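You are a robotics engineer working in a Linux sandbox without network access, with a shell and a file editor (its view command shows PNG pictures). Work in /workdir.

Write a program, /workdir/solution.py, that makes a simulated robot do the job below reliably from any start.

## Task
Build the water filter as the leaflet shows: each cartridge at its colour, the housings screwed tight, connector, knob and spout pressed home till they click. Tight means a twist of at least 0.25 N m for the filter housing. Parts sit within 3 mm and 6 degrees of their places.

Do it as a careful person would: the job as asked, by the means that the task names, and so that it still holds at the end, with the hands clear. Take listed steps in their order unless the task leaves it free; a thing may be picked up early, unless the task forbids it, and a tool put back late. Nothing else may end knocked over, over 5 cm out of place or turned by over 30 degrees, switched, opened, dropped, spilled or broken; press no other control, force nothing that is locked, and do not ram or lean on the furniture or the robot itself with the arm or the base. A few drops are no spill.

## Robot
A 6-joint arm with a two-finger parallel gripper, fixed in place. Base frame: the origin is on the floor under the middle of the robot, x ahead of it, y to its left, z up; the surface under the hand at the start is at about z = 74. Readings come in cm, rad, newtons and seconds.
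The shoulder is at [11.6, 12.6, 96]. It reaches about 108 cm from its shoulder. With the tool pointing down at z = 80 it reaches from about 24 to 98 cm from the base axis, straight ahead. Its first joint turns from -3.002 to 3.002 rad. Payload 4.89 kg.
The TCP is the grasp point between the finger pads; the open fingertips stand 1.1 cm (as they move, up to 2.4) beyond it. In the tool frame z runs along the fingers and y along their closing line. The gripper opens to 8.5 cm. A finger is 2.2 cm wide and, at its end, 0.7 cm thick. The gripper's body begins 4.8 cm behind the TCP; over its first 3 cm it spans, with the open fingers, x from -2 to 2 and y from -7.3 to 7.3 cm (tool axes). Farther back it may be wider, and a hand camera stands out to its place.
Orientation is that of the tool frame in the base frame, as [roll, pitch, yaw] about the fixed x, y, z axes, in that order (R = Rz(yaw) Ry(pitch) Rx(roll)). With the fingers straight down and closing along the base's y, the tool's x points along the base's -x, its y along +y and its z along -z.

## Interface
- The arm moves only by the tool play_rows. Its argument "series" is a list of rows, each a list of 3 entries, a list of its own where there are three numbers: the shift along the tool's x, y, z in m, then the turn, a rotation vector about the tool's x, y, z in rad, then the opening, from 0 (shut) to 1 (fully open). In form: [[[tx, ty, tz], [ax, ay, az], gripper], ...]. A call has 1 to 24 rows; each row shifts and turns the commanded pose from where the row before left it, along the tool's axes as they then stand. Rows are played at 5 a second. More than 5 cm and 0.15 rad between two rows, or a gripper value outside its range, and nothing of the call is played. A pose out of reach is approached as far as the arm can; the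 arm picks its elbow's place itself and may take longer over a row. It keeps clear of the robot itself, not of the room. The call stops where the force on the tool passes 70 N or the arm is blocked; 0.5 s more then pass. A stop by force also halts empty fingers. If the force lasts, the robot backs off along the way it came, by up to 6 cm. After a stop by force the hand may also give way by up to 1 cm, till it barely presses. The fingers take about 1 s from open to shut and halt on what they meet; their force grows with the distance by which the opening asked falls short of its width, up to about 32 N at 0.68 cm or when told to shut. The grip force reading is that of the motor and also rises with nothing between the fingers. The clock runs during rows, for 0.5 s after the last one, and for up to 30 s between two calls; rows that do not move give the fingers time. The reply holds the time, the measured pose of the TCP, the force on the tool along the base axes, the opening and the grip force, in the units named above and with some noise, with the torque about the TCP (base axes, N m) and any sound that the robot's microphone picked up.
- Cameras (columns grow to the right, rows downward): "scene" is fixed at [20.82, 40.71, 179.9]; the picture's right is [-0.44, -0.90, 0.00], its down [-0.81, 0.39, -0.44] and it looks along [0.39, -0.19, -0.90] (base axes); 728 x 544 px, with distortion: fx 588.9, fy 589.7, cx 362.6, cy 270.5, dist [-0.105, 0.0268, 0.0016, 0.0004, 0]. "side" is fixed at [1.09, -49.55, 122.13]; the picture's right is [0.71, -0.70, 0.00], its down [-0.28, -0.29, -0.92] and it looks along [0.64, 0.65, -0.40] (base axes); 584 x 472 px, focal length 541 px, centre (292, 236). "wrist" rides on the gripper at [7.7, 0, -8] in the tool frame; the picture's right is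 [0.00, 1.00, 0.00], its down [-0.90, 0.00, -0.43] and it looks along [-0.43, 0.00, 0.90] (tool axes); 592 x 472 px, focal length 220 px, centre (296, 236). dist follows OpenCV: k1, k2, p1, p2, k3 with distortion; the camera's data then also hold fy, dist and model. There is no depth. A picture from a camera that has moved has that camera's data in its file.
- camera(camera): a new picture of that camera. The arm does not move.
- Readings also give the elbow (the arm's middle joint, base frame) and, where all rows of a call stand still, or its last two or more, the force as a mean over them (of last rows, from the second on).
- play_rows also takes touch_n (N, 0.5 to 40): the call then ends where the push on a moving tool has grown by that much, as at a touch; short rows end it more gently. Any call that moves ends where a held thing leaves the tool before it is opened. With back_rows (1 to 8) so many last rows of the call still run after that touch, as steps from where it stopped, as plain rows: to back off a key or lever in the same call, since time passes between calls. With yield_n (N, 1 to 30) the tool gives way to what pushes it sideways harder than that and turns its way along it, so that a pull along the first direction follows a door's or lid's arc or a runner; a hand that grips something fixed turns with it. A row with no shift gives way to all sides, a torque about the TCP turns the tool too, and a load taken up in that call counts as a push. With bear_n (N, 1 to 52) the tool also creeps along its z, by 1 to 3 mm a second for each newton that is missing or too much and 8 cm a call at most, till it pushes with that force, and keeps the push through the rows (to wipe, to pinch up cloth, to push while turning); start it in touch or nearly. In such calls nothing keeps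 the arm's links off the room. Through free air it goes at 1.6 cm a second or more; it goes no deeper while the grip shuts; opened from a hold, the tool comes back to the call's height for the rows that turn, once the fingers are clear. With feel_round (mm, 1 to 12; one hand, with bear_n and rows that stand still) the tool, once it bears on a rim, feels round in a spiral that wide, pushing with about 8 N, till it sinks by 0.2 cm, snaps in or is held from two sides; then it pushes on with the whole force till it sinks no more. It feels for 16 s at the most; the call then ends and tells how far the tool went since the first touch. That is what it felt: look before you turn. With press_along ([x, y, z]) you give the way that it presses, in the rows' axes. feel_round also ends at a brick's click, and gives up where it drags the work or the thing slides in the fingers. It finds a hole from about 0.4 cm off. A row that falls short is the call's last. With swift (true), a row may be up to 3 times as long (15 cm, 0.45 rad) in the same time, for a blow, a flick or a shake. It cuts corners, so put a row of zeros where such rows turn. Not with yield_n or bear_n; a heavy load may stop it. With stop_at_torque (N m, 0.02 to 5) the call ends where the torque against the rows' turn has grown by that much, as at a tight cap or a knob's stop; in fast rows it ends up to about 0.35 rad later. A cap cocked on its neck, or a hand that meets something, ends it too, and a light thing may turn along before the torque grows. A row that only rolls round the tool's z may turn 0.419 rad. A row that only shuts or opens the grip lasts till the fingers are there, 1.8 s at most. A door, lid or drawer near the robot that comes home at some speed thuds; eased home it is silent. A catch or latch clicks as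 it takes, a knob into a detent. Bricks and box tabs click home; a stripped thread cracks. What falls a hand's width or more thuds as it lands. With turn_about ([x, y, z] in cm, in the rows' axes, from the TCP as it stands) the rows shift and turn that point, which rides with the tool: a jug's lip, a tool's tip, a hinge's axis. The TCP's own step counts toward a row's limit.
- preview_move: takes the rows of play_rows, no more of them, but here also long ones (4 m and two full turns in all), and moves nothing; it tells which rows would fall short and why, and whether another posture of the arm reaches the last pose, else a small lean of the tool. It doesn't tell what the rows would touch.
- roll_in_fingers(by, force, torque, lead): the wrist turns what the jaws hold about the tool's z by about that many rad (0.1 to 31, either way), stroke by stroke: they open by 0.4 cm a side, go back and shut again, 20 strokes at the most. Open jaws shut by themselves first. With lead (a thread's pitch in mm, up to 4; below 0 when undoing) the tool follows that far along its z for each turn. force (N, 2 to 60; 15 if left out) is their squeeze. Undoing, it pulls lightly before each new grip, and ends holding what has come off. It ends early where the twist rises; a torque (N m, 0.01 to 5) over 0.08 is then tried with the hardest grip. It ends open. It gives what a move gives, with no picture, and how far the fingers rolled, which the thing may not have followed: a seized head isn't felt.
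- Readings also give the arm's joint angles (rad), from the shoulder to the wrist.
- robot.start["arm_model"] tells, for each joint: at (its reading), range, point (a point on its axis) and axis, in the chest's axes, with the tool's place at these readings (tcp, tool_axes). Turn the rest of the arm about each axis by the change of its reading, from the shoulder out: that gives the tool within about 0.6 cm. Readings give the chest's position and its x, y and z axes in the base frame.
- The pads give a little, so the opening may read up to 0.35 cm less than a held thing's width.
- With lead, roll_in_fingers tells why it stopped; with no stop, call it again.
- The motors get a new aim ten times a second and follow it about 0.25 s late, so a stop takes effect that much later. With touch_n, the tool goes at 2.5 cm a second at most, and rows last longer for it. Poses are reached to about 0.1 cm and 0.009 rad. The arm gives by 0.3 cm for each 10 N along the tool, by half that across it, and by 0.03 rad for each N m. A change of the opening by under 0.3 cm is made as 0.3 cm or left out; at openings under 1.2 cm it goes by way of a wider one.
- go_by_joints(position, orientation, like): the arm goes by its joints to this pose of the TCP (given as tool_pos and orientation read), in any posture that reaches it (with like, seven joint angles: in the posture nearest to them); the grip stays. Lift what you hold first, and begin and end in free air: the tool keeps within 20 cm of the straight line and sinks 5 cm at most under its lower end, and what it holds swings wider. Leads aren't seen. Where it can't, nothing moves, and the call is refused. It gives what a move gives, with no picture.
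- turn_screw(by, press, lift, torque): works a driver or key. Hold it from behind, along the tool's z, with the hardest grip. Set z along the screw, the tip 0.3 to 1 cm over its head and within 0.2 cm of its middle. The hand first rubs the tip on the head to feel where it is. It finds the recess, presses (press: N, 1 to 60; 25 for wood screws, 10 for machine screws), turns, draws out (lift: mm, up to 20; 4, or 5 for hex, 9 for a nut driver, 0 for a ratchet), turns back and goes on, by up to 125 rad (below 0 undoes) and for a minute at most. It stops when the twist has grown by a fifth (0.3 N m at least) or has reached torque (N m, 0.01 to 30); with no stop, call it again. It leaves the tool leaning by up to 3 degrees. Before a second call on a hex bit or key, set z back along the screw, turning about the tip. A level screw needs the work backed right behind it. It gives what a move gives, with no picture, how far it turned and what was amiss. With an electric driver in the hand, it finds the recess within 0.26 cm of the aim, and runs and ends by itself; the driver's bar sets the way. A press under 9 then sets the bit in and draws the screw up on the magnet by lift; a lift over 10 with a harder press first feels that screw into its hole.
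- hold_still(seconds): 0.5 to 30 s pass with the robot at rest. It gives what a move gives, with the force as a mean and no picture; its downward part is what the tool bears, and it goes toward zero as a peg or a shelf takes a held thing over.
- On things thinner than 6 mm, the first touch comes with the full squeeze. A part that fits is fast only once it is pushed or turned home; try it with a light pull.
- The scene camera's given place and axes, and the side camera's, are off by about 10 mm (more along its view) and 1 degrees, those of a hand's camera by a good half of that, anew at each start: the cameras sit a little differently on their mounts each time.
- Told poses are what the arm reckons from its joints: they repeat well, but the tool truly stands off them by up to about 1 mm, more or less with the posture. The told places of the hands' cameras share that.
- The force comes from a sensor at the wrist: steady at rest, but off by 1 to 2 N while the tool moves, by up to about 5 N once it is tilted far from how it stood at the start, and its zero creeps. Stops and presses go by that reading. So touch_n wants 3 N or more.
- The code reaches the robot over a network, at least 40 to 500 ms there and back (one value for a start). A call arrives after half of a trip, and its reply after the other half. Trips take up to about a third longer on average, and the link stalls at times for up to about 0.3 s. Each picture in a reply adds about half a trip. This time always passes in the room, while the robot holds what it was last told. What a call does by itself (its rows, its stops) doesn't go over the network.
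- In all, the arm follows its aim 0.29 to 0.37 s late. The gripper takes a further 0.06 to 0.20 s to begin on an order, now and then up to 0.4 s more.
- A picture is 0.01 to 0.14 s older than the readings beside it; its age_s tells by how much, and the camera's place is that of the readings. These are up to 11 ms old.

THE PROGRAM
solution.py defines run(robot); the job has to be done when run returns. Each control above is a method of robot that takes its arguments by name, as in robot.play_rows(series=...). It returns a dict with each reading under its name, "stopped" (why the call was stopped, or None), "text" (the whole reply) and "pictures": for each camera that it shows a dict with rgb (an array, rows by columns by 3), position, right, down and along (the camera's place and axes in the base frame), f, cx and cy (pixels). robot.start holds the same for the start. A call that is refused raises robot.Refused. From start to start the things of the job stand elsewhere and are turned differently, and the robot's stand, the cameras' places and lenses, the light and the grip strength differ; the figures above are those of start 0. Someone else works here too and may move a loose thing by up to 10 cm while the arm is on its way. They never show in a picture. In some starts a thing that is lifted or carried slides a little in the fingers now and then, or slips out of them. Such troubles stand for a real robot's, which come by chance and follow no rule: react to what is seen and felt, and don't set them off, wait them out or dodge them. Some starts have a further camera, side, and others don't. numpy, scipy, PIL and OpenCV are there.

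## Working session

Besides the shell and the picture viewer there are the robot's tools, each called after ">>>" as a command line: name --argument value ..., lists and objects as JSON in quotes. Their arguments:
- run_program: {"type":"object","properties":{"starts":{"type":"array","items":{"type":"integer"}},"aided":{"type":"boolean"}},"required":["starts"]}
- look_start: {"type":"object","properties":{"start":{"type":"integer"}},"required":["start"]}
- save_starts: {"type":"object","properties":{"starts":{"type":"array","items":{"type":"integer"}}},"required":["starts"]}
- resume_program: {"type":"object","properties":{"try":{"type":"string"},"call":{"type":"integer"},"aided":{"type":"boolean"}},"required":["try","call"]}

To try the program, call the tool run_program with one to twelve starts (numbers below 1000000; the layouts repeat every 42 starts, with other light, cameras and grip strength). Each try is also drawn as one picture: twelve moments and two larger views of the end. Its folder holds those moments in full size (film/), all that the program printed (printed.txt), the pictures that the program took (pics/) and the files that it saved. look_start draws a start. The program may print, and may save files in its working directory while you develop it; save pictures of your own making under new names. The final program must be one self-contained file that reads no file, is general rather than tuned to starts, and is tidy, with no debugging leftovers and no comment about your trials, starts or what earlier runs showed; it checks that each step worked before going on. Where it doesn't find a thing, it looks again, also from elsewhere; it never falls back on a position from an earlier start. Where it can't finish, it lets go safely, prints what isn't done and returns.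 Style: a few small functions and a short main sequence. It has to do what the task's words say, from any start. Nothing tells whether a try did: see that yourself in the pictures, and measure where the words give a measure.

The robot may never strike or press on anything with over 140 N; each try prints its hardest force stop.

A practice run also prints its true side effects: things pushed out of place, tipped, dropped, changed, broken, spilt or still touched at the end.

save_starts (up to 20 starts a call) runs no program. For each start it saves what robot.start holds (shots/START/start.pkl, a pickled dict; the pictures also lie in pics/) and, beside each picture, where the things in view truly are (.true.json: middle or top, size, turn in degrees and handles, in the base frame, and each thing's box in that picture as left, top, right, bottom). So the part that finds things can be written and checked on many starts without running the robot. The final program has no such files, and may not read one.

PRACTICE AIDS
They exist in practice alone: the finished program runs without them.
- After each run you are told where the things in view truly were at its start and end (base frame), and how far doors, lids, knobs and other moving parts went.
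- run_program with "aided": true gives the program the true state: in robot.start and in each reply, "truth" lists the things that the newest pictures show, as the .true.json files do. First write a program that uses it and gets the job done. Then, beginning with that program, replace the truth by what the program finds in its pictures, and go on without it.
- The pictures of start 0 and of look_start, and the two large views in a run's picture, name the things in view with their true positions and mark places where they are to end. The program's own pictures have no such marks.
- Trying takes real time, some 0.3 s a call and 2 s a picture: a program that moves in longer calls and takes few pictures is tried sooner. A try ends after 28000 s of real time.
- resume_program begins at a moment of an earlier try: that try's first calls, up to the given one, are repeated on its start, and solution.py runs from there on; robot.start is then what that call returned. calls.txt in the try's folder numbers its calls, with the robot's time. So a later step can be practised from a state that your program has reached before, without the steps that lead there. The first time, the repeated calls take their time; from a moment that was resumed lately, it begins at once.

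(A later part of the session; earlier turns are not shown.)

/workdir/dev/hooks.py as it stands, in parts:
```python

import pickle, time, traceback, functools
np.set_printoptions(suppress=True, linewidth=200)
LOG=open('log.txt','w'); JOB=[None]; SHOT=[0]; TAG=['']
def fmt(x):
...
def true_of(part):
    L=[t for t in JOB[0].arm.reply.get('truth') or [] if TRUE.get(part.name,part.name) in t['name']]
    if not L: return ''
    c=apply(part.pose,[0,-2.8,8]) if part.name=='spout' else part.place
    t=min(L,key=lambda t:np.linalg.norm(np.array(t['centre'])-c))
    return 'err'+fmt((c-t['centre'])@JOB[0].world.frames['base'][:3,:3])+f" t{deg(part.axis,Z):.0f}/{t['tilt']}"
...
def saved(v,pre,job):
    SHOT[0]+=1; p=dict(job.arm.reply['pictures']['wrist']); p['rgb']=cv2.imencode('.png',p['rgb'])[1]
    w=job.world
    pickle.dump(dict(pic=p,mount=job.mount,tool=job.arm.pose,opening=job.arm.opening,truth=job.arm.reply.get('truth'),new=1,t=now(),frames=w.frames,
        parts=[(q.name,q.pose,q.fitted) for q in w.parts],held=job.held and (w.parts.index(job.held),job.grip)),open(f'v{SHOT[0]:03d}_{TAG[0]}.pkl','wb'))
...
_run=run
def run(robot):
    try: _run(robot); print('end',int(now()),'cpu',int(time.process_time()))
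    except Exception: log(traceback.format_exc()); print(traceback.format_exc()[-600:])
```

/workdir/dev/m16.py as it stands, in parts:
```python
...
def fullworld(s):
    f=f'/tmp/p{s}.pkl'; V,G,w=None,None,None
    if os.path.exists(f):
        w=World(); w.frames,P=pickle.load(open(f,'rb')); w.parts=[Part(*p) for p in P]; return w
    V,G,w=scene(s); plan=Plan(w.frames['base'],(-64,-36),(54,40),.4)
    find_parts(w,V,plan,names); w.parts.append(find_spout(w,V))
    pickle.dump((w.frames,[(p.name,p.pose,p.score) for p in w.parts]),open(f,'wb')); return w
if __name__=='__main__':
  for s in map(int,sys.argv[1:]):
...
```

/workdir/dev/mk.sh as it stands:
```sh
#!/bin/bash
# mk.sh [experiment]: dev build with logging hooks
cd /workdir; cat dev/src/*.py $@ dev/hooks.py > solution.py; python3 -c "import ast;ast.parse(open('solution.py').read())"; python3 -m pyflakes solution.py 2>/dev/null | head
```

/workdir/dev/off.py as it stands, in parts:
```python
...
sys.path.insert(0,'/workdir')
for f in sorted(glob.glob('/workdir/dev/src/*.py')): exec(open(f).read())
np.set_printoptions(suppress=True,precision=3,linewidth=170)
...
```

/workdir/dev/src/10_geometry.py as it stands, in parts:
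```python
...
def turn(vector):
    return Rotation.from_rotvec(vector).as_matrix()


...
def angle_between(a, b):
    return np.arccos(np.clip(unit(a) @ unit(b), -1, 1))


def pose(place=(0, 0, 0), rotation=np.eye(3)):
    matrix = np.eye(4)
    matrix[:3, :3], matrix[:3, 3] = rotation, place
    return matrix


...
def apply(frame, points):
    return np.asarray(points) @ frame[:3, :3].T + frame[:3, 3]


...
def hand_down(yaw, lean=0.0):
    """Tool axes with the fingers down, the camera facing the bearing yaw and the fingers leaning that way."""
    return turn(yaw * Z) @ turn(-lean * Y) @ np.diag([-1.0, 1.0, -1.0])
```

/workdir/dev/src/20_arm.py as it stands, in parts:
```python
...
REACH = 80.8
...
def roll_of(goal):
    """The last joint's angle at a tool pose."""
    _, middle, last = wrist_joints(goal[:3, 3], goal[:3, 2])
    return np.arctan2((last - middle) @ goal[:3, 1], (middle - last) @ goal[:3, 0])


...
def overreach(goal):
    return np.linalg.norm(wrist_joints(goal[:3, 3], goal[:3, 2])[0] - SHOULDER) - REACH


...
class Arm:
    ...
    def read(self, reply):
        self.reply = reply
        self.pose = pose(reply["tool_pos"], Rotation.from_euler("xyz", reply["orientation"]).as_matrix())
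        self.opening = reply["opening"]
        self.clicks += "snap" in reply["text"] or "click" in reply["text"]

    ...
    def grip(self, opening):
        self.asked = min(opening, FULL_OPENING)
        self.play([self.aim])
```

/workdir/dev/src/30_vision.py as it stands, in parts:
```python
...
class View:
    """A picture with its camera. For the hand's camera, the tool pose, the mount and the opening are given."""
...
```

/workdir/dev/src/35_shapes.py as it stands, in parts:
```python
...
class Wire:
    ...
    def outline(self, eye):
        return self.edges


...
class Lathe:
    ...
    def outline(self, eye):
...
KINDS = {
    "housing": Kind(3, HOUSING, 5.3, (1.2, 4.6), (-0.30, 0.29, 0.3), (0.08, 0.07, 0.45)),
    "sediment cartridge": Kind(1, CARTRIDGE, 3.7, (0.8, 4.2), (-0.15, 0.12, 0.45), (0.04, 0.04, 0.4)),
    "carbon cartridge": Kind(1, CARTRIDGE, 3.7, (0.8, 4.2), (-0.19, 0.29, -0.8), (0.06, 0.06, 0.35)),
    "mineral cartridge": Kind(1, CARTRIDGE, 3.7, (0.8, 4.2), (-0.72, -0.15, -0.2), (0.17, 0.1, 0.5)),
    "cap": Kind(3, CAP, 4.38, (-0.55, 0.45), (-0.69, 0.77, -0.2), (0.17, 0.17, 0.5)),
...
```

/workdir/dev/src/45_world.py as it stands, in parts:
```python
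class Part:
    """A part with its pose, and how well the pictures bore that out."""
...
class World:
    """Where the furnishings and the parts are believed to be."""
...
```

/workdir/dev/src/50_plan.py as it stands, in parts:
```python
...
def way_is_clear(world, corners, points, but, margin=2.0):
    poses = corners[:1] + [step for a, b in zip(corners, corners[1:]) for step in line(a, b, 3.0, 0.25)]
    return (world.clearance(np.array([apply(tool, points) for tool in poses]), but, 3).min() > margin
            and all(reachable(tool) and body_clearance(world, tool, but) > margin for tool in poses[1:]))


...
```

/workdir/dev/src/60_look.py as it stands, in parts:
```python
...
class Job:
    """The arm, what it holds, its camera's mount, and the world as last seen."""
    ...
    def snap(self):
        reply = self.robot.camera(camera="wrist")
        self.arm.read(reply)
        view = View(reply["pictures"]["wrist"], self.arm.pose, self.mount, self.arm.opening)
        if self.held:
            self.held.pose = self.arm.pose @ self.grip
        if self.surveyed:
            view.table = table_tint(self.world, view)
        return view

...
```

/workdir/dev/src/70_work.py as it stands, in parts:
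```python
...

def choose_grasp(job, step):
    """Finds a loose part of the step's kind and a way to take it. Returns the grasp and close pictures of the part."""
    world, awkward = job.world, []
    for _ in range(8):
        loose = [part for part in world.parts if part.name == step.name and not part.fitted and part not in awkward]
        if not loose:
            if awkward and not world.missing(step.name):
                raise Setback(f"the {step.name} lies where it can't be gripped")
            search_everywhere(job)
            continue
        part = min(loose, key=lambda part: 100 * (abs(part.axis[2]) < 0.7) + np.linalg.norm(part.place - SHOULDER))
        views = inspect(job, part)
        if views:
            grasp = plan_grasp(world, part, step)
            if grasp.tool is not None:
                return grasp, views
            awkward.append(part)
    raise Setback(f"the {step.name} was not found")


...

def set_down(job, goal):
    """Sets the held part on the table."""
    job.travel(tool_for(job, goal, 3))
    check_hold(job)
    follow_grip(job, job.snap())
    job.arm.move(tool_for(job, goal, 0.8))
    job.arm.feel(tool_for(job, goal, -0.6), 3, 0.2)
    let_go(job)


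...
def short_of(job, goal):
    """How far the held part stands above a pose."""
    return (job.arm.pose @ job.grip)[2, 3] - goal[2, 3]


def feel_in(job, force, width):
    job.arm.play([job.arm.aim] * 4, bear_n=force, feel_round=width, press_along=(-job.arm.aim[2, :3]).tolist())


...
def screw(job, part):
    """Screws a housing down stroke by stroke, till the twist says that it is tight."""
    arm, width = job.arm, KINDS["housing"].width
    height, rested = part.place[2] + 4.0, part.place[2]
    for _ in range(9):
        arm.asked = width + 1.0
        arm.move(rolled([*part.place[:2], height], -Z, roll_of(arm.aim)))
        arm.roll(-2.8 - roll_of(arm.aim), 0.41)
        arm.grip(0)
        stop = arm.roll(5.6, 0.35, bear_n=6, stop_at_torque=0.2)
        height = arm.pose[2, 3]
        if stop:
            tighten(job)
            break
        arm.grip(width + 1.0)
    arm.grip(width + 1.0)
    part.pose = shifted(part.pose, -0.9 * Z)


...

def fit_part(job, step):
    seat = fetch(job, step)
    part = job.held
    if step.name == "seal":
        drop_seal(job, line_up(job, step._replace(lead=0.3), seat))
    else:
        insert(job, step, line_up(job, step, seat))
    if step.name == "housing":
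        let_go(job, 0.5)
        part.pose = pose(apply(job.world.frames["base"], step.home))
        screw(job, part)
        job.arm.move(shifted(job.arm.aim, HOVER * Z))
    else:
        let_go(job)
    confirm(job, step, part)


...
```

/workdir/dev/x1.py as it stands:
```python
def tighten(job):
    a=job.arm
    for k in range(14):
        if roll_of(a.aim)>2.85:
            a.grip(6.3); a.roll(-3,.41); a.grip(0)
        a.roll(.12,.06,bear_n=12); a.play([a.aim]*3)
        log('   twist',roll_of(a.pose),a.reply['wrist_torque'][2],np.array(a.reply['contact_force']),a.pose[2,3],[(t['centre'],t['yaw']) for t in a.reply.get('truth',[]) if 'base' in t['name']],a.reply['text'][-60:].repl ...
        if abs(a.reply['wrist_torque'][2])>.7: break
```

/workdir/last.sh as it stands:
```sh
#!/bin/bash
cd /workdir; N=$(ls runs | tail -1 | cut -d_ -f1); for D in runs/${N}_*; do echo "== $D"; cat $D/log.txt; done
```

>>> run_program --starts '[31,12,23,0]' --aided true

```text
start 31: the program ran to its end; ended at 5 s after 3 calls; force stops 0; side effects: none; picture: runs/012_start31/film.png
truly, at the start (base frame, cm): filter base middle [59.3, 13.8, 76.6], turned -97.0 degrees; housing seal middle [53.0, 53.5, 75.9], turned -90.0 degrees; sediment cartridge middle [71.8, 45.8, 79.2], turned -86.0 degrees; end cap middle [67.9, 52.3, 75.6], turned -126.0 degrees; housing seal middle [53.0, 46.5, 75.9], turned -90.0 degrees; carbon cartridge middle [69.0, 39.5, 79.2], turned -90.0 degrees; end cap middle [61.0, 46.5, 75.6], turned -90.0 degrees; housing seal middle [53.0, 39.5, 75.9], turned -90.0 degrees; mineral cartridge middle [73.7, 62.1, 78.2], turned -13.0 degrees; end cap middle [82.7, 47.3, 74.6], turned -164.0 degrees; spout collar middle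 [80.2, -19.2, 74.6], turned -50.0 degrees; filter housing middle [69.0, -11.7, 79.9], turned -90.0 degrees; filter housing middle [69.0, -19.5, 79.9], turned -90.0 degrees; filter housing middle [69.0, -27.3, 79.9], turned -90.0 degrees; hose connector middle [43.5, -7.6, 74.9], turned -39.0 degrees; filter spout middle [56.3, -27.5, 82.9], turned -90.0 degrees
truly, at the end (base frame, cm): filter base middle [59.3, 13.8, 76.6], turned -97.0 degrees; housing seal middle [53.0, 53.5, 75.9], turned -90.0 degrees; sediment cartridge middle [71.8, 45.8, 79.2], turned -86.0 degrees; end cap middle [67.9, 52.3, 75.6], turned -126.0 degrees; housing seal middle [53.0, 46.5, 75.9], turned -90.0 degrees; carbon cartridge middle [69.0, 39.5, 79.2], turned -90.0 degrees; end cap middle [61.0, 46.5, 75.6], turned -90.0 degrees; housing seal middle [53.0, 39.5, 75.9], turned -90.0 degrees; mineral cartridge middle [73.7, 62.1, 78.2], turned -13.0 degrees; end cap middle [82.7, 47.3, 74.6], turned -164.0 degrees; spout collar middle [80.2, -19.2, 74.6], turned -50.0 degrees; filter housing middle [69.0, -11.7, 79.9], turned -90.0 degrees; filter housing middle [69.0, -19.5, 79.9], turned -90.0 degrees; filter housing middle [69.0, -27.3, 79.9], turned -90.0 degrees; hose connector middle [43.5, -7.6, 74.9], turned -39.0 degrees; filter spout middle [56.3, -27.5, 82.9], turned -90.0 degrees
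  File "solution.py", line 1028, in find_base
    view = job.peer(np.array([*place[:2], TABLE + 4]), hand_down(bearing(place) / 2, -0.3), 38)
  File "solution.py", line 992, in peer
    return self.snap()
           ~~~~~~~~~^^
  File "solution.py", line 1424, in g
    try: r=f(*a,**k)
           ~^^^^^^^^
  File "solution.py", line 965, in snap
    self.arm.read(reply)
    ~~~~~~~~~~~~~^^^^^^^
  File "solution.py", line 177, in read
    self.pose = pose(reply["tool_pos"], Rotation.from_euler("xyz", reply["orientation"]).as_matrix())
                     ~~~~~^^^^^^^^^^^^
KeyError: 'tool_pos'

start 12: the program ran to its end; ended at 3 s after 3 calls; force stops 0; side effects: none; picture: runs/012_start12/film.png
truly, at the start (base frame, cm): filter base middle [60.5, 14.5, 76.6], turned -91.0 degrees; housing seal middle [53.0, 53.5, 75.9], turned -90.0 degrees; sediment cartridge middle [67.1, 46.8, 79.2], turned 36.0 degrees; end cap middle [70.8, 66.0, 74.6], turned 60.0 degrees; housing seal middle [53.0, 46.5, 75.9], turned -90.0 degrees; carbon cartridge middle [62.7, 38.7, 79.2], turned -12.0 degrees; end cap middle [61.0, 46.5, 75.6], turned -90.0 degrees; housing seal middle [53.0, 39.5, 75.9], turned -90.0 degrees; mineral cartridge middle [61.3, 59.5, 78.2], turned -45.0 degrees; end cap middle [48.9, 5.0, 74.6], turned 0.0 degrees; spout collar middle [36.0, -8.1, 74.6], turned 118.0 degrees; filter housing middle [69.0, -11.7, 79.9], turned -90.0 degrees; filter housing middle [69.0, -19.5, 79.9], turned -90.0 degrees; filter housing middle [69.0, -27.3, 79.9], turned -90.0 degrees; hose connector middle [52.6, -8.3, 75.9], turned -117.0 degrees; filter spout middle [56.3, -27.5, 82.9], turned -90.0 degrees
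truly, at the end (base frame, cm): filter base middle [60.5, 14.5, 76.6], turned -91.0 degrees; housing seal middle [53.0, 53.5, 75.9], turned -90.0 degrees; sediment cartridge middle [67.1, 46.8, 79.2], turned 36.0 degrees; end cap middle [70.8, 66.0, 74.6], turned 60.0 degrees; housing seal middle [53.0, 46.5, 75.9], turned -90.0 degrees; carbon cartridge middle [62.7, 38.7, 79.2], turned -12.0 degrees; end cap middle [61.0, 46.5, 75.6], turned -90.0 degrees; housing seal middle [53.0, 39.5, 75.9], turned -90.0 degrees; mineral cartridge middle [61.3, 59.5, 78.2], turned -45.0 degrees; end cap middle [48.9, 5.0, 74.6], turned 0.0 degrees; spout collar middle [36.0, -8.1, 74.6], turned 118.0 degrees; filter housing middle [69.0, -11.7, 79.9], turned -90.0 degrees; filter housing middle [69.0, -19.5, 79.9], turned -90.0 degrees; filter housing middle [69.0, -27.3, 79.9], turned -90.0 degrees; hose connector middle [52.6, -8.3, 75.9], turned -117.0 degrees; filter spout middle [56.3, -27.5, 82.9], turned -90.0 degrees
  File "solution.py", line 1028, in find_base
    view = job.peer(np.array([*place[:2], TABLE + 4]), hand_down(bearing(place) / 2, -0.3), 38)
  File "solution.py", line 992, in peer
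    return self.snap()
           ~~~~~~~~~^^
  File "solution.py", line 1424, in g
    try: r=f(*a,**k)
           ~^^^^^^^^
  File "solution.py", line 965, in snap
    self.arm.read(reply)
    ~~~~~~~~~~~~~^^^^^^^
  File "solution.py", line 177, in read
    self.pose = pose(reply["tool_pos"], Rotation.from_euler("xyz", reply["orientation"]).as_matrix())
                     ~~~~~^^^^^^^^^^^^
KeyError: 'tool_pos'

start 23: the program ran to its end; ended at 4 s after 3 calls; force stops 0; side effects: none; picture: runs/012_start23/film.png
truly, at the start (base frame, cm): filter base middle [72.7, -6.5, 76.6], turned -89.0 degrees; housing seal middle [68.0, 33.5, 75.9], turned -90.0 degrees; sediment cartridge middle [90.8, 24.6, 78.2], turned 156.0 degrees; end cap middle [79.1, 47.2, 74.6], turned -95.0 degrees; housing seal middle [68.0, 26.5, 75.9], turned -90.0 degrees; carbon cartridge middle [82.9, 8.6, 78.2], turned 79.0 degrees; end cap middle [76.0, 26.5, 75.6], turned -90.0 degrees; housing seal middle [68.0, 19.5, 75.9], turned -90.0 degrees; mineral cartridge middle [77.5, 32.8, 79.2], turned 2.0 degrees; end cap middle [54.1, 6.7, 74.6], turned 71.0 degrees; spout collar middle [62.4, -14.1, 74.6], turned -92.0 degrees; filter housing middle [84.0, -31.7, 79.9], turned -90.0 degrees; filter housing middle [84.0, -39.5, 79.9], turned -90.0 degrees; filter housing middle [84.0, -47.3, 79.9], turned -90.0 degrees; hose connector middle [62.6, -28.2, 74.9], turned 177.0 degrees; filter spout middle [71.3, -47.5, 82.9], turned -90.0 degrees
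truly, at the end (base frame, cm): filter base middle [72.7, -6.5, 76.6], turned -89.0 degrees; housing seal middle [68.0, 33.5, 75.9], turned -90.0 degrees; sediment cartridge middle [90.8, 24.6, 78.2], turned 156.0 degrees; end cap middle [79.1, 47.2, 74.6], turned -95.0 degrees; housing seal middle [68.0, 26.5, 75.9], turned -90.0 degrees; carbon cartridge middle [82.9, 8.6, 78.2], turned 79.0 degrees; end cap middle [76.0, 26.5, 75.6], turned -90.0 degrees; housing seal middle [68.0, 19.5, 75.9], turned -90.0 degrees; mineral cartridge middle [77.5, 32.8, 79.2], turned 2.0 degrees; end cap middle [54.1, 6.7, 74.6], turned 71.0 degrees; spout collar middle [62.4, -14.1, 74.6], turned -92.0 degrees; filter housing middle [84.0, -31.7, 79.9], turned -90.0 degrees; filter housing middle [84.0, -39.5, 79.9], turned -90.0 degrees; filter housing middle [84.0, -47.3, 79.9], turned -90.0 degrees; hose connector middle [62.6, -28.2, 74.9], turned 177.0 degrees; filter spout middle [71.3, -47.5, 82.9], turned -90.0 degrees
  File "solution.py", line 1028, in find_base
    view = job.peer(np.array([*place[:2], TABLE + 4]), hand_down(bearing(place) / 2, -0.3), 38)
  File "solution.py", line 992, in peer
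    return self.snap()
           ~~~~~~~~~^^
  File "solution.py", line 1424, in g
    try: r=f(*a,**k)
           ~^^^^^^^^
  File "solution.py", line 965, in snap
    self.arm.read(reply)
    ~~~~~~~~~~~~~^^^^^^^
  File "solution.py", line 177, in read
    self.pose = pose(reply["tool_pos"], Rotation.from_euler("xyz", reply["orientation"]).as_matrix())
                     ~~~~~^^^^^^^^^^^^
KeyError: 'tool_pos'

start 0: the program ran to its end; ended at 5 s after 3 calls; force stops 0; side effects: none; picture: runs/012_start0/film.png
truly, at the start (base frame, cm): filter base middle [57.0, 20.4, 76.6], turned -83.0 degrees; housing seal middle [53.0, 58.5, 75.9], turned -90.0 degrees; sediment cartridge middle [75.7, 47.6, 78.2], turned -158.0 degrees; end cap middle [70.2, 55.4, 75.6], turned 102.0 degrees; housing seal middle [53.0, 51.5, 75.9], turned -90.0 degrees; carbon cartridge middle [68.2, 34.1, 75.8], turned 93.0 degrees; end cap middle [61.0, 51.5, 75.6], turned -90.0 degrees; housing seal middle [53.0, 44.5, 75.9], turned -90.0 degrees; mineral cartridge middle [62.1, 67.3, 75.9], turned -176.0 degrees; end cap middle [61.0, 44.5, 75.6], turned -90.0 degrees; spout collar middle [46.9, -13.1, 74.6], turned 42.0 degrees; filter housing middle [69.0, -6.7, 79.9], turned -90.0 degrees; filter housing middle [69.0, -14.5, 79.9], turned -90.0 degrees; filter housing middle [69.0, -22.3, 79.9], turned -90.0 degrees; hose connector middle [44.9, -4.1, 74.9], turned -83.0 degrees; filter spout middle [56.3, -22.5, 82.9], turned -90.0 degrees
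truly, at the end (base frame, cm): filter base middle [57.0, 20.4, 76.6], turned -83.0 degrees; housing seal middle [53.0, 58.5, 75.9], turned -90.0 degrees; sediment cartridge middle [75.7, 47.6, 78.2], turned -158.0 degrees; end cap middle [70.2, 55.4, 75.6], turned 102.0 degrees; housing seal middle [53.0, 51.5, 75.9], turned -90.0 degrees; carbon cartridge middle [68.2, 34.1, 75.8], turned 93.0 degrees; end cap middle [61.0, 51.5, 75.6], turned -90.0 degrees; housing seal middle [53.0, 44.5, 75.9], turned -90.0 degrees; mineral cartridge middle [62.1, 67.3, 75.9], turned -176.0 degrees; end cap middle [61.0, 44.5, 75.6], turned -90.0 degrees; spout collar middle [46.9, -13.1, 74.6], turned 42.0 degrees; filter housing middle [69.0, -6.7, 79.9], turned -90.0 degrees; filter housing middle [69.0, -14.5, 79.9], turned -90.0 degrees; filter housing middle [69.0, -22.3, 79.9], turned -90.0 degrees; hose connector middle [44.9, -4.1, 74.9], turned -83.0 degrees; filter spout middle [56.3, -22.5, 82.9], turned -90.0 degrees
  File "solution.py", line 1028, in find_base
    view = job.peer(np.array([*place[:2], TABLE + 4]), hand_down(bearing(place) / 2, -0.3), 38)
  File "solution.py", line 992, in peer
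    return self.snap()
           ~~~~~~~~~^^
  File "solution.py", line 1424, in g
    try: r=f(*a,**k)
           ~^^^^^^^^
  File "solution.py", line 965, in snap
    self.arm.read(reply)
    ~~~~~~~~~~~~~^^^^^^^
  File "solution.py", line 177, in read
    self.pose = pose(reply["tool_pos"], Rotation.from_euler("xyz", reply["orientation"]).as_matrix())
                     ~~~~~^^^^^^^^^^^^
KeyError: 'tool_pos'
```

```bash
cd /workdir; ls runs/011_start126 | head -40; ls dev; grep -n "camera(" -B6 -A8 dev/*.py runs/011_start126/solution.py 2>/dev/null | grep -v "^dev/src" | tail -60; head -20 runs/011_start126/calls.txt | cut -c1-200
```

```text
calls.txt
film
film.png
log.txt
pics
printed.txt
solution.py
start.pkl
v001_cal.pkl
v002_cal.pkl
v003_cal.pkl
v004_cal.pkl
v005_survey.pkl
v006_survey.pkl
v007_survey.pkl
v008_survey.pkl
v009_survey.pkl
v010_survey.pkl
v011_survey.pkl
v012_survey.pkl
v013_survey.pkl
v014_survey.pkl
v015_extra.pkl
v016_extra.pkl
ba.py
basefit.py
boards.pkl
cal0.npy
cal23.npy
cal31.npy
e1.py
e2.py
e3.py
e4.py
edge.py
exp_common.py
hooks.py
lib0.py
m1.py
m10.py
m11.py
m12.py
m13.py
m14.py
m15.py
m16.py
m17.py
m2.py
m3.py
m4.py
m5.py
m6.py
m7.py
m8.py
m9.py
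mk.sh
off.py
old
par.sh
src
x1.py
dev/exp_common.py-6-    print(*[np.round(x,2) if isinstance(x,(np.ndarray,float)) else x for x in a],file=LOG,flush=True)
dev/exp_common.py-7-class Exp:
dev/exp_common.py-8-    def __init__(s,robot):
dev/exp_common.py-9-        s.robot=robot; s.arm=Arm(robot); s.things=robot.start.get('truth'); s.n=0; s.mount=inverse(s.arm.pose)@camera_pose(robot.start['pictures']['wrist'])
dev/exp_common.py-10-        t=s.true('base')[0]; s.base=pose([*t['centre'][:2],TABLE],turn(np.radians(t['yaw'])*Z)); s.yaw=np.radians(t['yaw']+90); s.saved=[]
dev/exp_common.py-11-    def snap(s,tag=''):
dev/exp_common.py:12:        r=s.robot.camera(camera='wrist'); v=View(r['pictures']['wrist'],s.arm.pose,s.mount,s.arm.opening); s.n+=1
dev/exp_common.py-13-        p=dict(r['pictures']['wrist']); p['rgb']=cv2.imencode('.png',p['rgb'])[1]
dev/exp_common.py-14-        d=dict(pic=p,mount=s.mount,tool=s.arm.pose,aim=s.arm.aim,opening=s.arm.opening,truth=r.get('truth'),tag=tag,new=1,q=s.arm.reply['joint angles']); f=f'v{s.n:03d}_{tag}.pkl'
dev/exp_common.py-15-        s.saved.append((d,f)); pickle.dump(d,open(f,'wb'))
dev/exp_common.py-16-        return v
dev/exp_common.py-17-    def look(s,target,R,dist,tag=''):
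dev/exp_common.py-18-        s.arm.move(drawn_in(pose(target-R@apply(s.mount,dist*Z),R))); return s.snap(tag)
dev/exp_common.py-19-    def true(s,name,near=None):
dev/exp_common.py-20-        L=[t for t in s.arm.reply.get('truth',[]) if name in t['name']] or [t for t in s.things if name in t['name']]
--
dev/lib0.py-31-        s.g=g
dev/lib0.py-32-        return s.take(s.r.play_rows(series=[[[0,0,0],[0,0,0],g]]*n))
dev/lib0.py-33-    def look(s,target,R,dist):
dev/lib0.py-34-        p=np.array(target)-R@ALONG*dist-R@CAM
dev/lib0.py-35-        rep=s.go(p,R)
dev/lib0.py-36-        print('look',np.round(p,2),rep['tool_pos'],rep['stopped'],list(rep.get('pictures',{})))
dev/lib0.py:37:        return s.r.camera(camera='wrist')
--
runs/011_start126/solution.py-417-    print(*[np.round(x,2) if isinstance(x,(np.ndarray,float)) else x for x in a],file=LOG,flush=True)
runs/011_start126/solution.py-418-class Exp:
runs/011_start126/solution.py-419-    def __init__(s,robot):
runs/011_start126/solution.py-420-        s.robot=robot; s.arm=Arm(robot); s.things=robot.start.get('truth'); s.n=0; s.mount=inverse(s.arm.pose)@camera_pose(robot.start['pictures']['wrist'])
runs/011_start126/solution.py-421-        t=s.true('base')[0]; s.base=pose([*t['centre'][:2],TABLE],turn(np.radians(t['yaw'])*Z)); s.yaw=np.radians(t['yaw']+90); s.saved=[]
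runs/011_start126/solution.py-422-    def snap(s,tag=''):
runs/011_start126/solution.py:423:        r=s.robot.camera(camera='wrist'); v=View(r['pictures']['wrist'],s.arm.pose,s.mount,s.arm.opening); s.n+=1
runs/011_start126/solution.py-424-        p=dict(r['pictures']['wrist']); p['rgb']=cv2.imencode('.png',p['rgb'])[1]
runs/011_start126/solution.py-425-        d=dict(pic=p,mount=s.mount,tool=s.arm.pose,aim=s.arm.aim,opening=s.arm.opening,truth=r.get('truth'),tag=tag,new=1,q=s.arm.reply['joint angles']); f=f'v{s.n:03d}_{tag}.pkl'
runs/011_start126/solution.py-426-        s.saved.append((d,f)); pickle.dump(d,open(f,'wb'))
runs/011_start126/solution.py-427-        return v
runs/011_start126/solution.py-428-    def look(s,target,R,dist,tag=''):
runs/011_start126/solution.py-429-        s.arm.move(drawn_in(pose(target-R@apply(s.mount,dist*Z),R))); return s.snap(tag)
runs/011_start126/solution.py-430-    def true(s,name,near=None):
runs/011_start126/solution.py-431-        L=[t for t in s.arm.reply.get('truth',[]) if name in t['name']] or [t for t in s.things if name in t['name']]
1 1.2 s play_rows
2 3.1 s play_rows
3 3.4 s camera
4 7.1 s play_rows
5 7.6 s camera
6 11.5 s play_rows
7 11.8 s camera
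8 15.7 s play_rows
9 16.0 s camera
10 19.9 s play_rows
11 20.2 s camera
12 22.5 s play_rows
13 22.8 s camera
14 25.0 s play_rows
15 25.4 s camera
16 27.6 s play_rows
17 27.9 s camera
18 30.1 s play_rows
19 30.5 s camera
20 32.7 s play_rows
```

```bash
cd /workdir; python3 - <<'E'
f='dev/src/60_look.py'; s=open(f).read()
s=s.replace("""        reply = self.robot.camera(camera="wrist")
        self.arm.read(reply)
        view = View(reply["pictures"]["wrist"], self.arm.pose, self.mount, self.arm.opening)
""","""        view = View(self.robot.camera(camera="wrist")["pictures"]["wrist"], self.arm.pose, self.mount, self.arm.opening)
""")
open(f,'w').write(s)
f='dev/hooks.py'; s=open(f).read()
s=s.replace("JOB[0].arm.reply.get('truth') or []","CAM[0].get('truth') or []").replace("dict(job.arm.reply['pictures']['wrist'])","dict(CAM[0]['pictures']['wrist'])").replace("truth=job.arm.reply.get('truth')","truth=CAM[0].get('truth')")
s=s.replace("TAG=['']","TAG=['']; CAM=[{}]")
s=s.replace("""def run(robot):
    try: _run(robot);""","""class Spy:
    def __init__(s,r): s.r=r
    def __getattr__(s,n): return getattr(s.r,n)
    def camera(s,**k): CAM[0]=s.r.camera(**k); return CAM[0]
def run(robot):
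    robot=Spy(robot)
    try: _run(robot);""").replace("[-600:]","[-300:]")
open(f,'w').write(s)
E
dev/mk.sh dev/x1.py
```

```text
(no output)
```

>>> run_program --starts '[31]' --aided true

```text
start 31: the program ran to its end; ended at 84 s after 39 calls; force stops 0; side effects: none; picture: runs/013_start31/film.png
truly, at the start (base frame, cm): filter base middle [59.3, 13.8, 76.6], turned -97.0 degrees; housing seal middle [53.0, 53.5, 75.9], turned -90.0 degrees; sediment cartridge middle [71.8, 45.8, 79.2], turned -86.0 degrees; end cap middle [67.9, 52.3, 75.6], turned -126.0 degrees; housing seal middle [53.0, 46.5, 75.9], turned -90.0 degrees; carbon cartridge middle [69.0, 39.5, 79.2], turned -90.0 degrees; end cap middle [61.0, 46.5, 75.6], turned -90.0 degrees; housing seal middle [53.0, 39.5, 75.9], turned -90.0 degrees; mineral cartridge middle [73.7, 62.1, 78.2], turned -13.0 degrees; end cap middle [82.7, 47.3, 74.6], turned -164.0 degrees; spout collar middle [80.2, -19.2, 74.6], turned -50.0 degrees; filter housing middle [69.0, -11.7, 79.9], turned -90.0 degrees; filter housing middle [69.0, -19.5, 79.9], turned -90.0 degrees; filter housing middle [69.0, -27.3, 79.9], turned -90.0 degrees; hose connector middle [43.5, -7.6, 74.9], turned -39.0 degrees; filter spout middle [56.3, -27.5, 82.9], turned -90.0 degrees
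truly, at the end (base frame, cm): filter base middle [59.3, 13.8, 76.6], turned -97.0 degrees; housing seal middle [53.0, 53.5, 75.9], turned -90.0 degrees; sediment cartridge middle [71.8, 45.8, 79.2], turned -86.0 degrees; end cap middle [67.9, 52.3, 75.6], turned -126.0 degrees; housing seal middle [53.0, 46.5, 75.9], turned -90.0 degrees; carbon cartridge middle [69.0, 39.5, 79.2], turned -90.0 degrees; end cap middle [61.0, 46.5, 75.6], turned -90.0 degrees; housing seal middle [53.0, 39.5, 75.9], turned -90.0 degrees; mineral cartridge middle [73.7, 62.1, 78.2], turned -13.0 degrees; end cap middle [82.7, 47.3, 74.6], turned -164.0 degrees; spout collar middle [80.2, -19.2, 74.6], turned -50.0 degrees; filter housing middle [69.0, -11.7, 79.9], turned -90.0 degrees; filter housing middle [69.0, -19.5, 79.9], turned -90.0 degrees; filter housing middle [69.0, -27.3, 79.9], turned -90.0 degrees; hose connector middle [43.5, -7.6, 74.9], turned -39.0 degrees; filter spout middle [56.3, -27.5, 82.9], turned -90.0 degrees
48 there is nowhere to look from
72 there is nowhere to look from
75 there is nowhere to look from
78 there is nowhere to look from
81 there is nowhere to look from
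84 there is nowhere to look from
Stopped because there is nowhere to look from. Not done: seal, seal, seal, sediment cartridge, carbon cartridge, mineral cartridge, cap, cap, cap, housing, housing, housing, knob, connector, collar, spout.
end 84 cpu 23
```

```bash
cd /workdir; ./last.sh | cut -c1-260 | head -120
```

```text
== runs/013_start31
0.00 find_base
18.20 cal 0.94 [7.95 0.59 -8.05]
18.20 survey
48.60 stock [7.95 0.52 -7.93] ['base', 'seal board', 'spout board', 'leaflet', 'basket', 'wall'] hous0.70 hous0.60 hous0.58 sedi0.57 carb0.76 mine0.85 cap0.91 cap0.90 cap0.89 seal0.84 seal0.83 seal0.78 knob0.68 conn0.82 coll0.82 spou0.60
48.60 SETBACK inspect there is nowhere to look from
48.60 recover
72.40 SETBACK inspect there is nowhere to look from
72.40 recover
75.30 SETBACK inspect there is nowhere to look from
75.30 recover
78.20 SETBACK inspect there is nowhere to look from
78.20 recover
81.00 SETBACK inspect there is nowhere to look from
81.00 recover
84.00 SETBACK inspect there is nowhere to look from
```

```bash
cd /workdir; sed -i 's/for tool in poses\]), but, 3).min() > margin/for tool in poses]), but, margin + 1).min() > margin/' dev/src/50_plan.py
cat > dev/mock.py <<'E'
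"""kinematic mock: tests planning and control flow on known worlds"""
import sys,glob,pickle,os,time
SRC=''.join(open(f).read() for f in sorted(glob.glob('/workdir/dev/src/*.py')))
open('/tmp/mocksrc.py','w').write(SRC); exec(compile(SRC,'/tmp/mocksrc.py','exec'))
np.set_printoptions(suppress=True,precision=2,linewidth=170)
class Refused(Exception): pass
class Mock:
    Refused=Refused
    def __init__(s):
        s.p=pose([55,-7,109],hand_down(0)); s.w=8.5; s.t=0; s.job=None; s.calls=0; s.pics=0; s.twist=0; s.width=0; s.minclear=(9,0)
        s.start=s.reply(); c=s.p@pose([7.7,0,-8],np.array([[0,1,0],[-.9,0,-.43],[-.43,0,.9]]).T)
        s.start['pictures']={'wrist':dict(position=c[:3,3],right=c[:3,0],down=c[:3,1],along=c[:3,2])}
    def reply(s,stop=None,text=''):
        return dict(t=s.t,tool_pos=s.p[:3,3].tolist(),orientation=Rotation.from_matrix(s.p[:3,:3]).as_euler('xyz').tolist(),opening=s.w,text=text,stopped=stop,wrist_torque=[0,0,-.5 if s.twist>19 else 0],contact_force=[0,0,0])
    def play_rows(s,series,**k):
        s.calls+=1; s.t+=.8
        assert 1<=len(series)<=24
        for sh,ro,g in series:
            assert np.linalg.norm(sh)<=.05 and 0<=g<=1
            assert np.linalg.norm(ro)<=.15 or (np.linalg.norm(ro[:2])<1e-6 and np.linalg.norm(sh)<1e-6 and abs(ro[2])<=.419),(sh,ro)
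            s.p=s.p@pose(np.array(sh)*100,turn(ro)); s.t+=max(.2,np.linalg.norm(sh)*40*('touch_n' in k))
            if overreach(s.p)>0.5 or abs(roll_of(s.p))>3.0: print('   OUT OF REACH',overreach(s.p),roll_of(s.p),[f.name for f in __import__('traceback').extract_stack()[-6:-1]])
            w=g*8.5
            if w<s.width<=s.w+.01: w=s.width
            s.t+=abs(w-s.w)/8; s.w=w
            if 'stop_at_torque' in k:
                s.twist+=ro[2]; s.p[2,3]-=ro[2]*.3/6.283
                if s.twist>20: return s.reply('twist')
        if 'feel_round' in k:
            s.p[2,3]-=short_of(s.job,GOAL[0]); s.t+=5; return s.reply(None,'heard: snap')
        return s.reply()
class FV:
    def __init__(s,job): s.tool=job.arm.pose; s.eye=(s.tool@job.mount)[:3,3]
def snap(job):
    job.robot.pics+=1; job.robot.t+=.4
    if job.held: job.held.pose=job.arm.pose@job.grip
    return FV(job)
Job.snap=snap
examine=lambda name,guess,*a,**k:Part(name,guess,.9)
polish=lambda w,p,v:Part(p.name,p.pose,.9)
colour_match=lambda *a:1
follow_base=lambda *a,**k:True
follow_grip=lambda *a,**k:None
forget_the_gone=lambda *a,**k:[]
GOAL=[0]; NOTE=[]
def wrap(name,pre):
    f=globals()[name]
    def g(*a,**k):
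        pre(*a,**k)
        try: return f(*a,**k)
        except Setback as e:
            if not getattr(e,'told',0): e.told=1; print('   SETBACK',name,CUR[0],e)
            raise
    globals()[name]=g
CUR=['']
def prepick(job,g,v):
    job.robot.width=KINDS[g.part.name].width; job.robot.twist=0
    sl=np.degrees(np.arctan2(g.grip[0,2],-g.grip[2,2])); ln=np.degrees(angle_between(g.tool[:3,2],-Z))
    if not g.seats or g.cost>4: NOTE.append(f"{g.part.name[:4]}:{'seat' if g.seats else 'up' if g.goal[2,2]>.5 else 'lie'} c{g.cost:.0f} b{sl:.0f} l{ln:.0f}{'n' if g.gap<1 else ''}")
wrap('pick',prepick); wrap('insert',lambda job,st,goal:GOAL.__setitem__(0,goal))
for n in ('inspect','line_up','set_down','confirm','choose_grasp'): wrap(n,lambda *a,**k:0)
wrap('fit_part',lambda job,st:CUR.__setitem__(0,st.name))
def load(s):
    w=World(); w.frames,P=pickle.load(open(f'/workdir/dev/worlds/{s}.pkl','rb')); w.parts=[Part(*p) for p in P]; return w
if __name__=='__main__':
  for s in sys.argv[1:]:
    r=Mock(); NOTE.clear(); t=time.time()
    def take_stock(job): job.world=load(s); job.surveyed=True; r.job=job
    run(r); print(s,'sim',round(r.t),'calls',r.calls,'pics',r.pics,'cpu',round(time.time()-t),' | '.join(NOTE),flush=True)
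E
mkdir -p dev/worlds; cd dev; cat par.sh; cat > m18.py <<'E'
from m16 import *
import shutil
for s in map(int,sys.argv[1:]):
    fullworld(s); shutil.copy(f'/tmp/p{s}.pkl',f'/workdir/dev/worlds/{s%42}.pkl')
E
./par.sh m18.py $(seq 126 137); ls worlds; time python3 mock.py 0
```

```text
#!/bin/bash
export OMP_NUM_THREADS=1 OPENBLAS_NUM_THREADS=1; p=$1; shift; n=$(( ($#+1)/2 ))
python3 $p "${@:1:$n}" > /tmp/a.txt 2>&1 & python3 $p "${@:$((n+1))}" > /tmp/b.txt 2>&1; wait; cat /tmp/a.txt /tmp/b.txt
0.pkl
1.pkl
10.pkl
11.pkl
2.pkl
3.pkl
4.pkl
5.pkl
6.pkl
7.pkl
8.pkl
9.pkl
   SETBACK choose_grasp connector the connector lies where it can't be gripped
   SETBACK choose_grasp connector the connector lies where it can't be gripped
   SETBACK choose_grasp connector the connector lies where it can't be gripped
   SETBACK choose_grasp connector the connector lies where it can't be gripped
   SETBACK choose_grasp connector the connector lies where it can't be gripped
   SETBACK choose_grasp connector the connector lies where it can't be gripped
Stopped because the connector lies where it can't be gripped. Not done: connector, collar, spout.
0 sim 664 calls 310 pics 102 cpu 50 carb:up c16 b-50 l41 | mine:up c16 b-50 l40 | conn:lie c17 b-90 l2
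real	0m50.026s
user	0m46.891s
sys	0m3.186s
```

```bash
cd /workdir/dev; python3 - <<'E'
s=open('mock.py').read()
s=s.replace("""            w=g*8.5
""","""            if 'touch_n' in k and s.job.held:
                low=apply(s.p@s.job.grip,s.job.held.shape.outline(100*X)[0])[:,2].min()-s.job.world.frames['base'][2,3]
                if low<0: s.p[2,3]-=low; return s.reply('touch')
            w=g*8.5
""")
open('mock.py','w').write(s)
E
time ./par.sh mock.py $(seq 0 11)
```

```text
   SETBACK choose_grasp collar the collar lies where it can't be gripped
   SETBACK choose_grasp collar the collar lies where it can't be gripped
   SETBACK choose_grasp collar the collar lies where it can't be gripped
   SETBACK choose_grasp collar the collar lies where it can't be gripped
   SETBACK choose_grasp collar the collar lies where it can't be gripped
   SETBACK choose_grasp collar the collar lies where it can't be gripped
Stopped because the collar lies where it can't be gripped. Not done: collar, spout.
0 sim 716 calls 326 pics 108 cpu 72 carb:up c16 b-50 l41 | mine:up c16 b-50 l40 | conn:lie c17 b-90 l2 | conn:seat c8 b-42 l48
1 sim 819 calls 373 pics 120 cpu 58 carb:lie c21 b-90 l26 | carb:up c16 b-42 l48 | mine:up c11 b-20 l20 | hous:up c15 b-42 l50 | hous:up c16 b57 l34 | conn:lie c18 b90 l19 | conn:seat c8 b-35 l55 | coll:seat c5 b-10 l22
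2 sim 729 calls 333 pics 108 cpu 44 carb:up c19 b-50 l40n | hous:up c16 b-57 l36 | conn:lie c17 b90 l3 | conn:seat c8 b-35 l55
3 sim 672 calls 308 pics 100 cpu 40 mine:up c16 b-50 l41 | conn:seat c14 b-50 l42n
4 sim 720 calls 334 pics 108 cpu 37 sedi:up c17 b50 l44 | mine:up c11 b-20 l20 | conn:lie c17 b-90 l12 | conn:seat c8 b-42 l48
5 sim 686 calls 320 pics 104 cpu 36 mine:up c11 b-20 l20 | hous:up c15 b50 l41 | conn:seat c11 b-42 l51
6 sim 804 calls 361 pics 116 cpu 46 cap:seat c4 b10 l10 | hous:up c16 b-50 l42 | hous:up c17 b-57 l37 | hous:lie c19 b-90 l6 | hous:up c15 b-42 l48 | conn:lie c17 b-90 l4 | conn:seat c8 b-42 l48 | coll:seat c5 b0 l25
   SETBACK pick connector there is no clear way
   SETBACK pick connector there is no clear way
   SETBACK pick connector there is no clear way
   SETBACK pick connector there is no clear way
   SETBACK pick connector there is no clear way
   SETBACK pick connector there is no clear way
Stopped because there is no clear way. Not done: connector, collar, spout.
7 sim 651 calls 308 pics 102 cpu 43 mine:up c11 b-20 l20 | hous:lie c20 b-90 l4 | hous:up c15 b-42 l48 | conn:seat c9 b50 l40 | conn:seat c9 b50 l40 | conn:seat c9 b50 l40 | conn:seat c9 b50 l40 | conn:seat c9 b50 l40 | conn:seat c9 b50 l40
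8 sim 703 calls 321 pics 104 cpu 36 cap:seat c5 b10 l10 | hous:lie c19 b-90 l4 | hous:up c14 b-35 l55 | conn:seat c11 b-50 l45
9 sim 768 calls 348 pics 112 cpu 39 hous:up c14 b42 l42 | hous:lie c20 b90 l12 | hous:up c14 b-35 l55 | conn:lie c21 b90 l20 | conn:seat c9 b-42 l48
10 sim 728 calls 334 pics 108 cpu 42 cap:seat c6 b-28 l29 | hous:up c18 b-50 l41 | hous:up c15 b-50 l44 | conn:lie c17 b-90 l6 | conn:seat c8 b-35 l55 | coll:seat c5 b-10 l26
11 sim 696 calls 321 pics 104 cpu 36 hous:up c15 b50 l41 | hous:up c17 b-50 l41 | conn:seat c9 b-42 l51
real	4m46.321s
user	8m34.512s
sys	0m12.418s
```

```bash
cd /workdir; dev/mk.sh dev/x1.py
```

```text
(no output)
```

>>> run_program --starts '[31,2]' --aided true

```text
start 31: the program ran to its end; ended at 188 s after 93 calls; force stops 0; side effects: none; picture: runs/014_start31/film.png
truly, at the start (base frame, cm): filter base middle [59.3, 13.8, 76.6], turned -97.0 degrees; housing seal middle [53.0, 53.5, 75.9], turned -90.0 degrees; sediment cartridge middle [71.8, 45.8, 79.2], turned -86.0 degrees; end cap middle [67.9, 52.3, 75.6], turned -126.0 degrees; housing seal middle [53.0, 46.5, 75.9], turned -90.0 degrees; carbon cartridge middle [69.0, 39.5, 79.2], turned -90.0 degrees; end cap middle [61.0, 46.5, 75.6], turned -90.0 degrees; housing seal middle [53.0, 39.5, 75.9], turned -90.0 degrees; mineral cartridge middle [73.7, 62.1, 78.2], turned -13.0 degrees; end cap middle [82.7, 47.3, 74.6], turned -164.0 degrees; spout collar middle [80.2, -19.2, 74.6], turned -50.0 degrees; filter housing middle [69.0, -11.7, 79.9], turned -90.0 degrees; filter housing middle [69.0, -19.5, 79.9], turned -90.0 degrees; filter housing middle [69.0, -27.3, 79.9], turned -90.0 degrees; hose connector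 middle [43.5, -7.6, 74.9], turned -39.0 degrees; filter spout middle [56.3, -27.5, 82.9], turned -90.0 degrees
truly, at the end (base frame, cm): filter base middle [59.3, 13.8, 76.6], turned -97.0 degrees; housing seal middle [53.0, 53.5, 75.9], turned -90.0 degrees; sediment cartridge middle [71.8, 45.8, 79.2], turned -86.0 degrees; end cap middle [67.9, 52.3, 75.6], turned -126.0 degrees; housing seal middle [53.0, 46.5, 75.9], turned -90.0 degrees; carbon cartridge middle [69.0, 39.5, 79.2], turned -90.0 degrees; end cap middle [61.0, 46.5, 75.6], turned -90.0 degrees; housing seal middle [52.9, 38.9, 75.9], turned -82.0 degrees; mineral cartridge middle [73.7, 62.1, 78.2], turned -13.0 degrees; end cap middle [82.7, 47.3, 74.6], turned -164.0 degrees; spout collar middle [80.2, -19.2, 74.6], turned -50.0 degrees; filter housing middle [69.0, -11.7, 79.9], turned -90.0 degrees; filter housing middle [69.0, -19.5, 79.9], turned -90.0 degrees; filter housing middle [69.0, -27.3, 79.9], turned -90.0 degrees; hose connector middle [43.5, -7.6, 74.9], turned -39.0 degrees; filter spout middle [56.3, -27.5, 82.9], turned -90.0 degrees
86 the fingers did not get the seal
106 the fingers did not get the seal
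127 the fingers did not get the seal
147 the fingers did not get the seal
167 the fingers did not get the seal
188 the fingers did not get the seal
Stopped because the fingers did not get the seal. Not done: seal, seal, seal, sediment cartridge, carbon cartridge, mineral cartridge, cap, cap, cap, housing, housing, housing, knob, connector, collar, spout.
end 188 cpu 28

start 2: the program ran to its end; ended at 240 s after 129 calls; force stops 0; side effects: none; picture: runs/014_start2/film.png
truly, at the start (base frame, cm): filter base middle [59.6, 13.3, 76.6], turned -91.0 degrees; housing seal middle [53.0, 53.5, 75.9], turned -90.0 degrees; sediment cartridge middle [77.1, 42.7, 78.2], turned -161.0 degrees; end cap middle [65.9, 65.3, 74.6], turned 77.0 degrees; housing seal middle [53.0, 46.5, 75.9], turned -90.0 degrees; carbon cartridge middle [68.9, 29.9, 75.9], turned 179.0 degrees; end cap middle [61.0, 46.5, 75.6], turned -90.0 degrees; housing seal middle [53.0, 39.5, 75.9], turned -90.0 degrees; mineral cartridge middle [66.7, 45.8, 79.2], turned -89.0 degrees; end cap middle [34.2, 36.1, 74.6], turned 138.0 degrees; spout collar middle [48.0, -13.8, 75.2], turned -14.0 degrees; filter housing middle [67.1, -10.8, 77.7], turned -13.0 degrees; filter housing middle [69.0, -19.5, 79.9], turned -90.0 degrees; filter housing middle [69.0, -27.3, 79.9], turned -90.0 degrees; hose connector middle [43.1, -6.8, 74.9], turned 178.0 degrees; filter spout middle [56.3, -27.5, 82.9], turned -90.0 degrees
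truly, at the end (base frame, cm): filter base middle [59.6, 13.3, 76.6], turned -91.0 degrees; housing seal middle [53.1, 53.5, 75.9], turned -90.0 degrees; sediment cartridge middle [77.1, 42.7, 78.2], turned -161.0 degrees; end cap middle [65.9, 65.3, 74.6], turned 77.0 degrees; housing seal middle [53.7, 46.9, 75.9], turned -71.0 degrees; carbon cartridge middle [68.9, 29.9, 75.9], turned 179.0 degrees; end cap middle [61.1, 46.5, 75.6], turned -90.0 degrees; housing seal middle [59.8, 24.6, 78.0], turned -108.0 degrees; mineral cartridge middle [66.8, 45.8, 79.2], turned -89.0 degrees; end cap middle [34.2, 36.1, 74.6], turned 138.0 degrees; spout collar middle [48.0, -13.8, 75.2], turned -14.0 degrees; filter housing middle [67.1, -10.8, 77.7], turned -13.0 degrees; filter housing middle [69.0, -19.5, 79.9], turned -90.0 degrees; filter housing middle [69.0, -27.3, 79.9], turned -90.0 degrees; hose connector middle [43.1, -6.8, 74.9], turned 178.0 degrees; filter spout middle [56.3, -27.5, 82.9], turned -90.0 degrees
98 the seal does not sit right
125 the fingers did not get the seal
154 the fingers did not get the seal
182 the fingers did not get the seal
211 the fingers did not get the seal
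240 the fingers did not get the seal
Stopped because the fingers did not get the seal. Not done: seal, seal, seal, sediment cartridge, carbon cartridge, mineral cartridge, cap, cap, cap, housing, housing, housing, knob, connector, collar, spout.
end 240 cpu 45
```

```bash
cd /workdir; cut -c1-220 runs/014_start31/log.txt | head -150
```

```text
0.00 find_base
18.10 cal 0.95 [7.97 0.55 -8.05]
18.10 survey
48.40 stock [7.96 0.51 -8.01] ['base', 'seal board', 'spout board', 'leaflet', 'basket', 'wall'] hous0.71 hous0.59 hous0.59 sedi0.58 carb0.78 mine0.84 cap0.90 cap0.89 cap0.88 seal0.84 seal0.82 seal0.77 knob0.66 conn0.79 
76.00 #16 inspect seal True [-24.86 -9.20 2.13] moved [-0.02 -0.05 0.17] err[0.06 -0.00 0.17] t3/0
76.00 grasp 0 s cost 0.66 slant 0.00 lean 2.56 gap 1.50 seats True roll -0.10
    84.80 pick touch=5 at [-22.72 -7.78 4.45] F [0.30 0.10 0.70] Tz 0.03 w 2.13
86.60 SETBACK pick the fingers did not get the seal
86.60 recover
95.60 #19 inspect seal True [-24.45 -9.46 1.99] moved [-0.31 -0.37 -0.14] err[0.14 -0.00 0.04] t0/0
95.60 grasp 0 s cost 0.66 slant 0.00 lean 0.00 gap 1.50 seats True roll -0.09
    104.80 pick touch=5 at [-22.35 -7.91 4.46] F [0.00 -0.40 0.80] Tz 0.01 w 2.08
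106.60 SETBACK pick the fingers did not get the seal
106.60 recover
116.20 #22 inspect seal True [-24.41 -9.37 1.98] moved [0.09 -0.05 -0.02] err[0.09 -0.02 0.02] t0/0
116.20 grasp 0 s cost 0.66 slant 0.00 lean 0.00 gap 1.50 seats True roll -0.09
    125.50 pick touch=5 at [-22.37 -7.78 4.51] F [0.20 -0.10 0.50] Tz 0.01 w 2.08
127.30 SETBACK pick the fingers did not get the seal
127.30 recover
136.40 #25 inspect seal True [-24.35 -9.33 1.96] moved [0.03 -0.07 -0.02] err[0.06 0.01 0.00] t0/0
136.40 grasp 0 s cost 0.66 slant -0.00 lean 0.00 gap 1.50 seats True roll -0.09
    145.80 pick touch=5 at [-22.28 -7.72 4.56] F [0.00 0.30 0.50] Tz 0.01 w 2.08
147.40 SETBACK pick the fingers did not get the seal
147.40 recover
156.60 #28 inspect seal True [-24.23 -9.21 1.97] moved [0.11 -0.14 0.01] err[0.09 0.02 0.01] t0/0
156.60 grasp 0 s cost 0.66 slant 0.00 lean 0.00 gap 1.50 seats True roll -0.01
    166.20 pick touch=5 at [-26.29 -10.58 4.58] F [0.30 0.30 0.60] Tz 0.02 w 2.08
167.80 SETBACK pick the fingers did not get the seal
167.80 recover
176.60 #31 inspect seal True [-24.28 -9.22 1.99] moved [-0.01 0.06 0.02] err[0.03 0.00 0.03] t0/0
176.60 grasp 0 s cost 0.66 slant -0.00 lean 0.00 gap 1.50 seats True roll -0.01
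    186.40 pick touch=5 at [-26.34 -10.55 4.67] F [0.10 0.40 0.60] Tz 0.02 w 2.08
188.10 SETBACK pick the fingers did not get the seal
```

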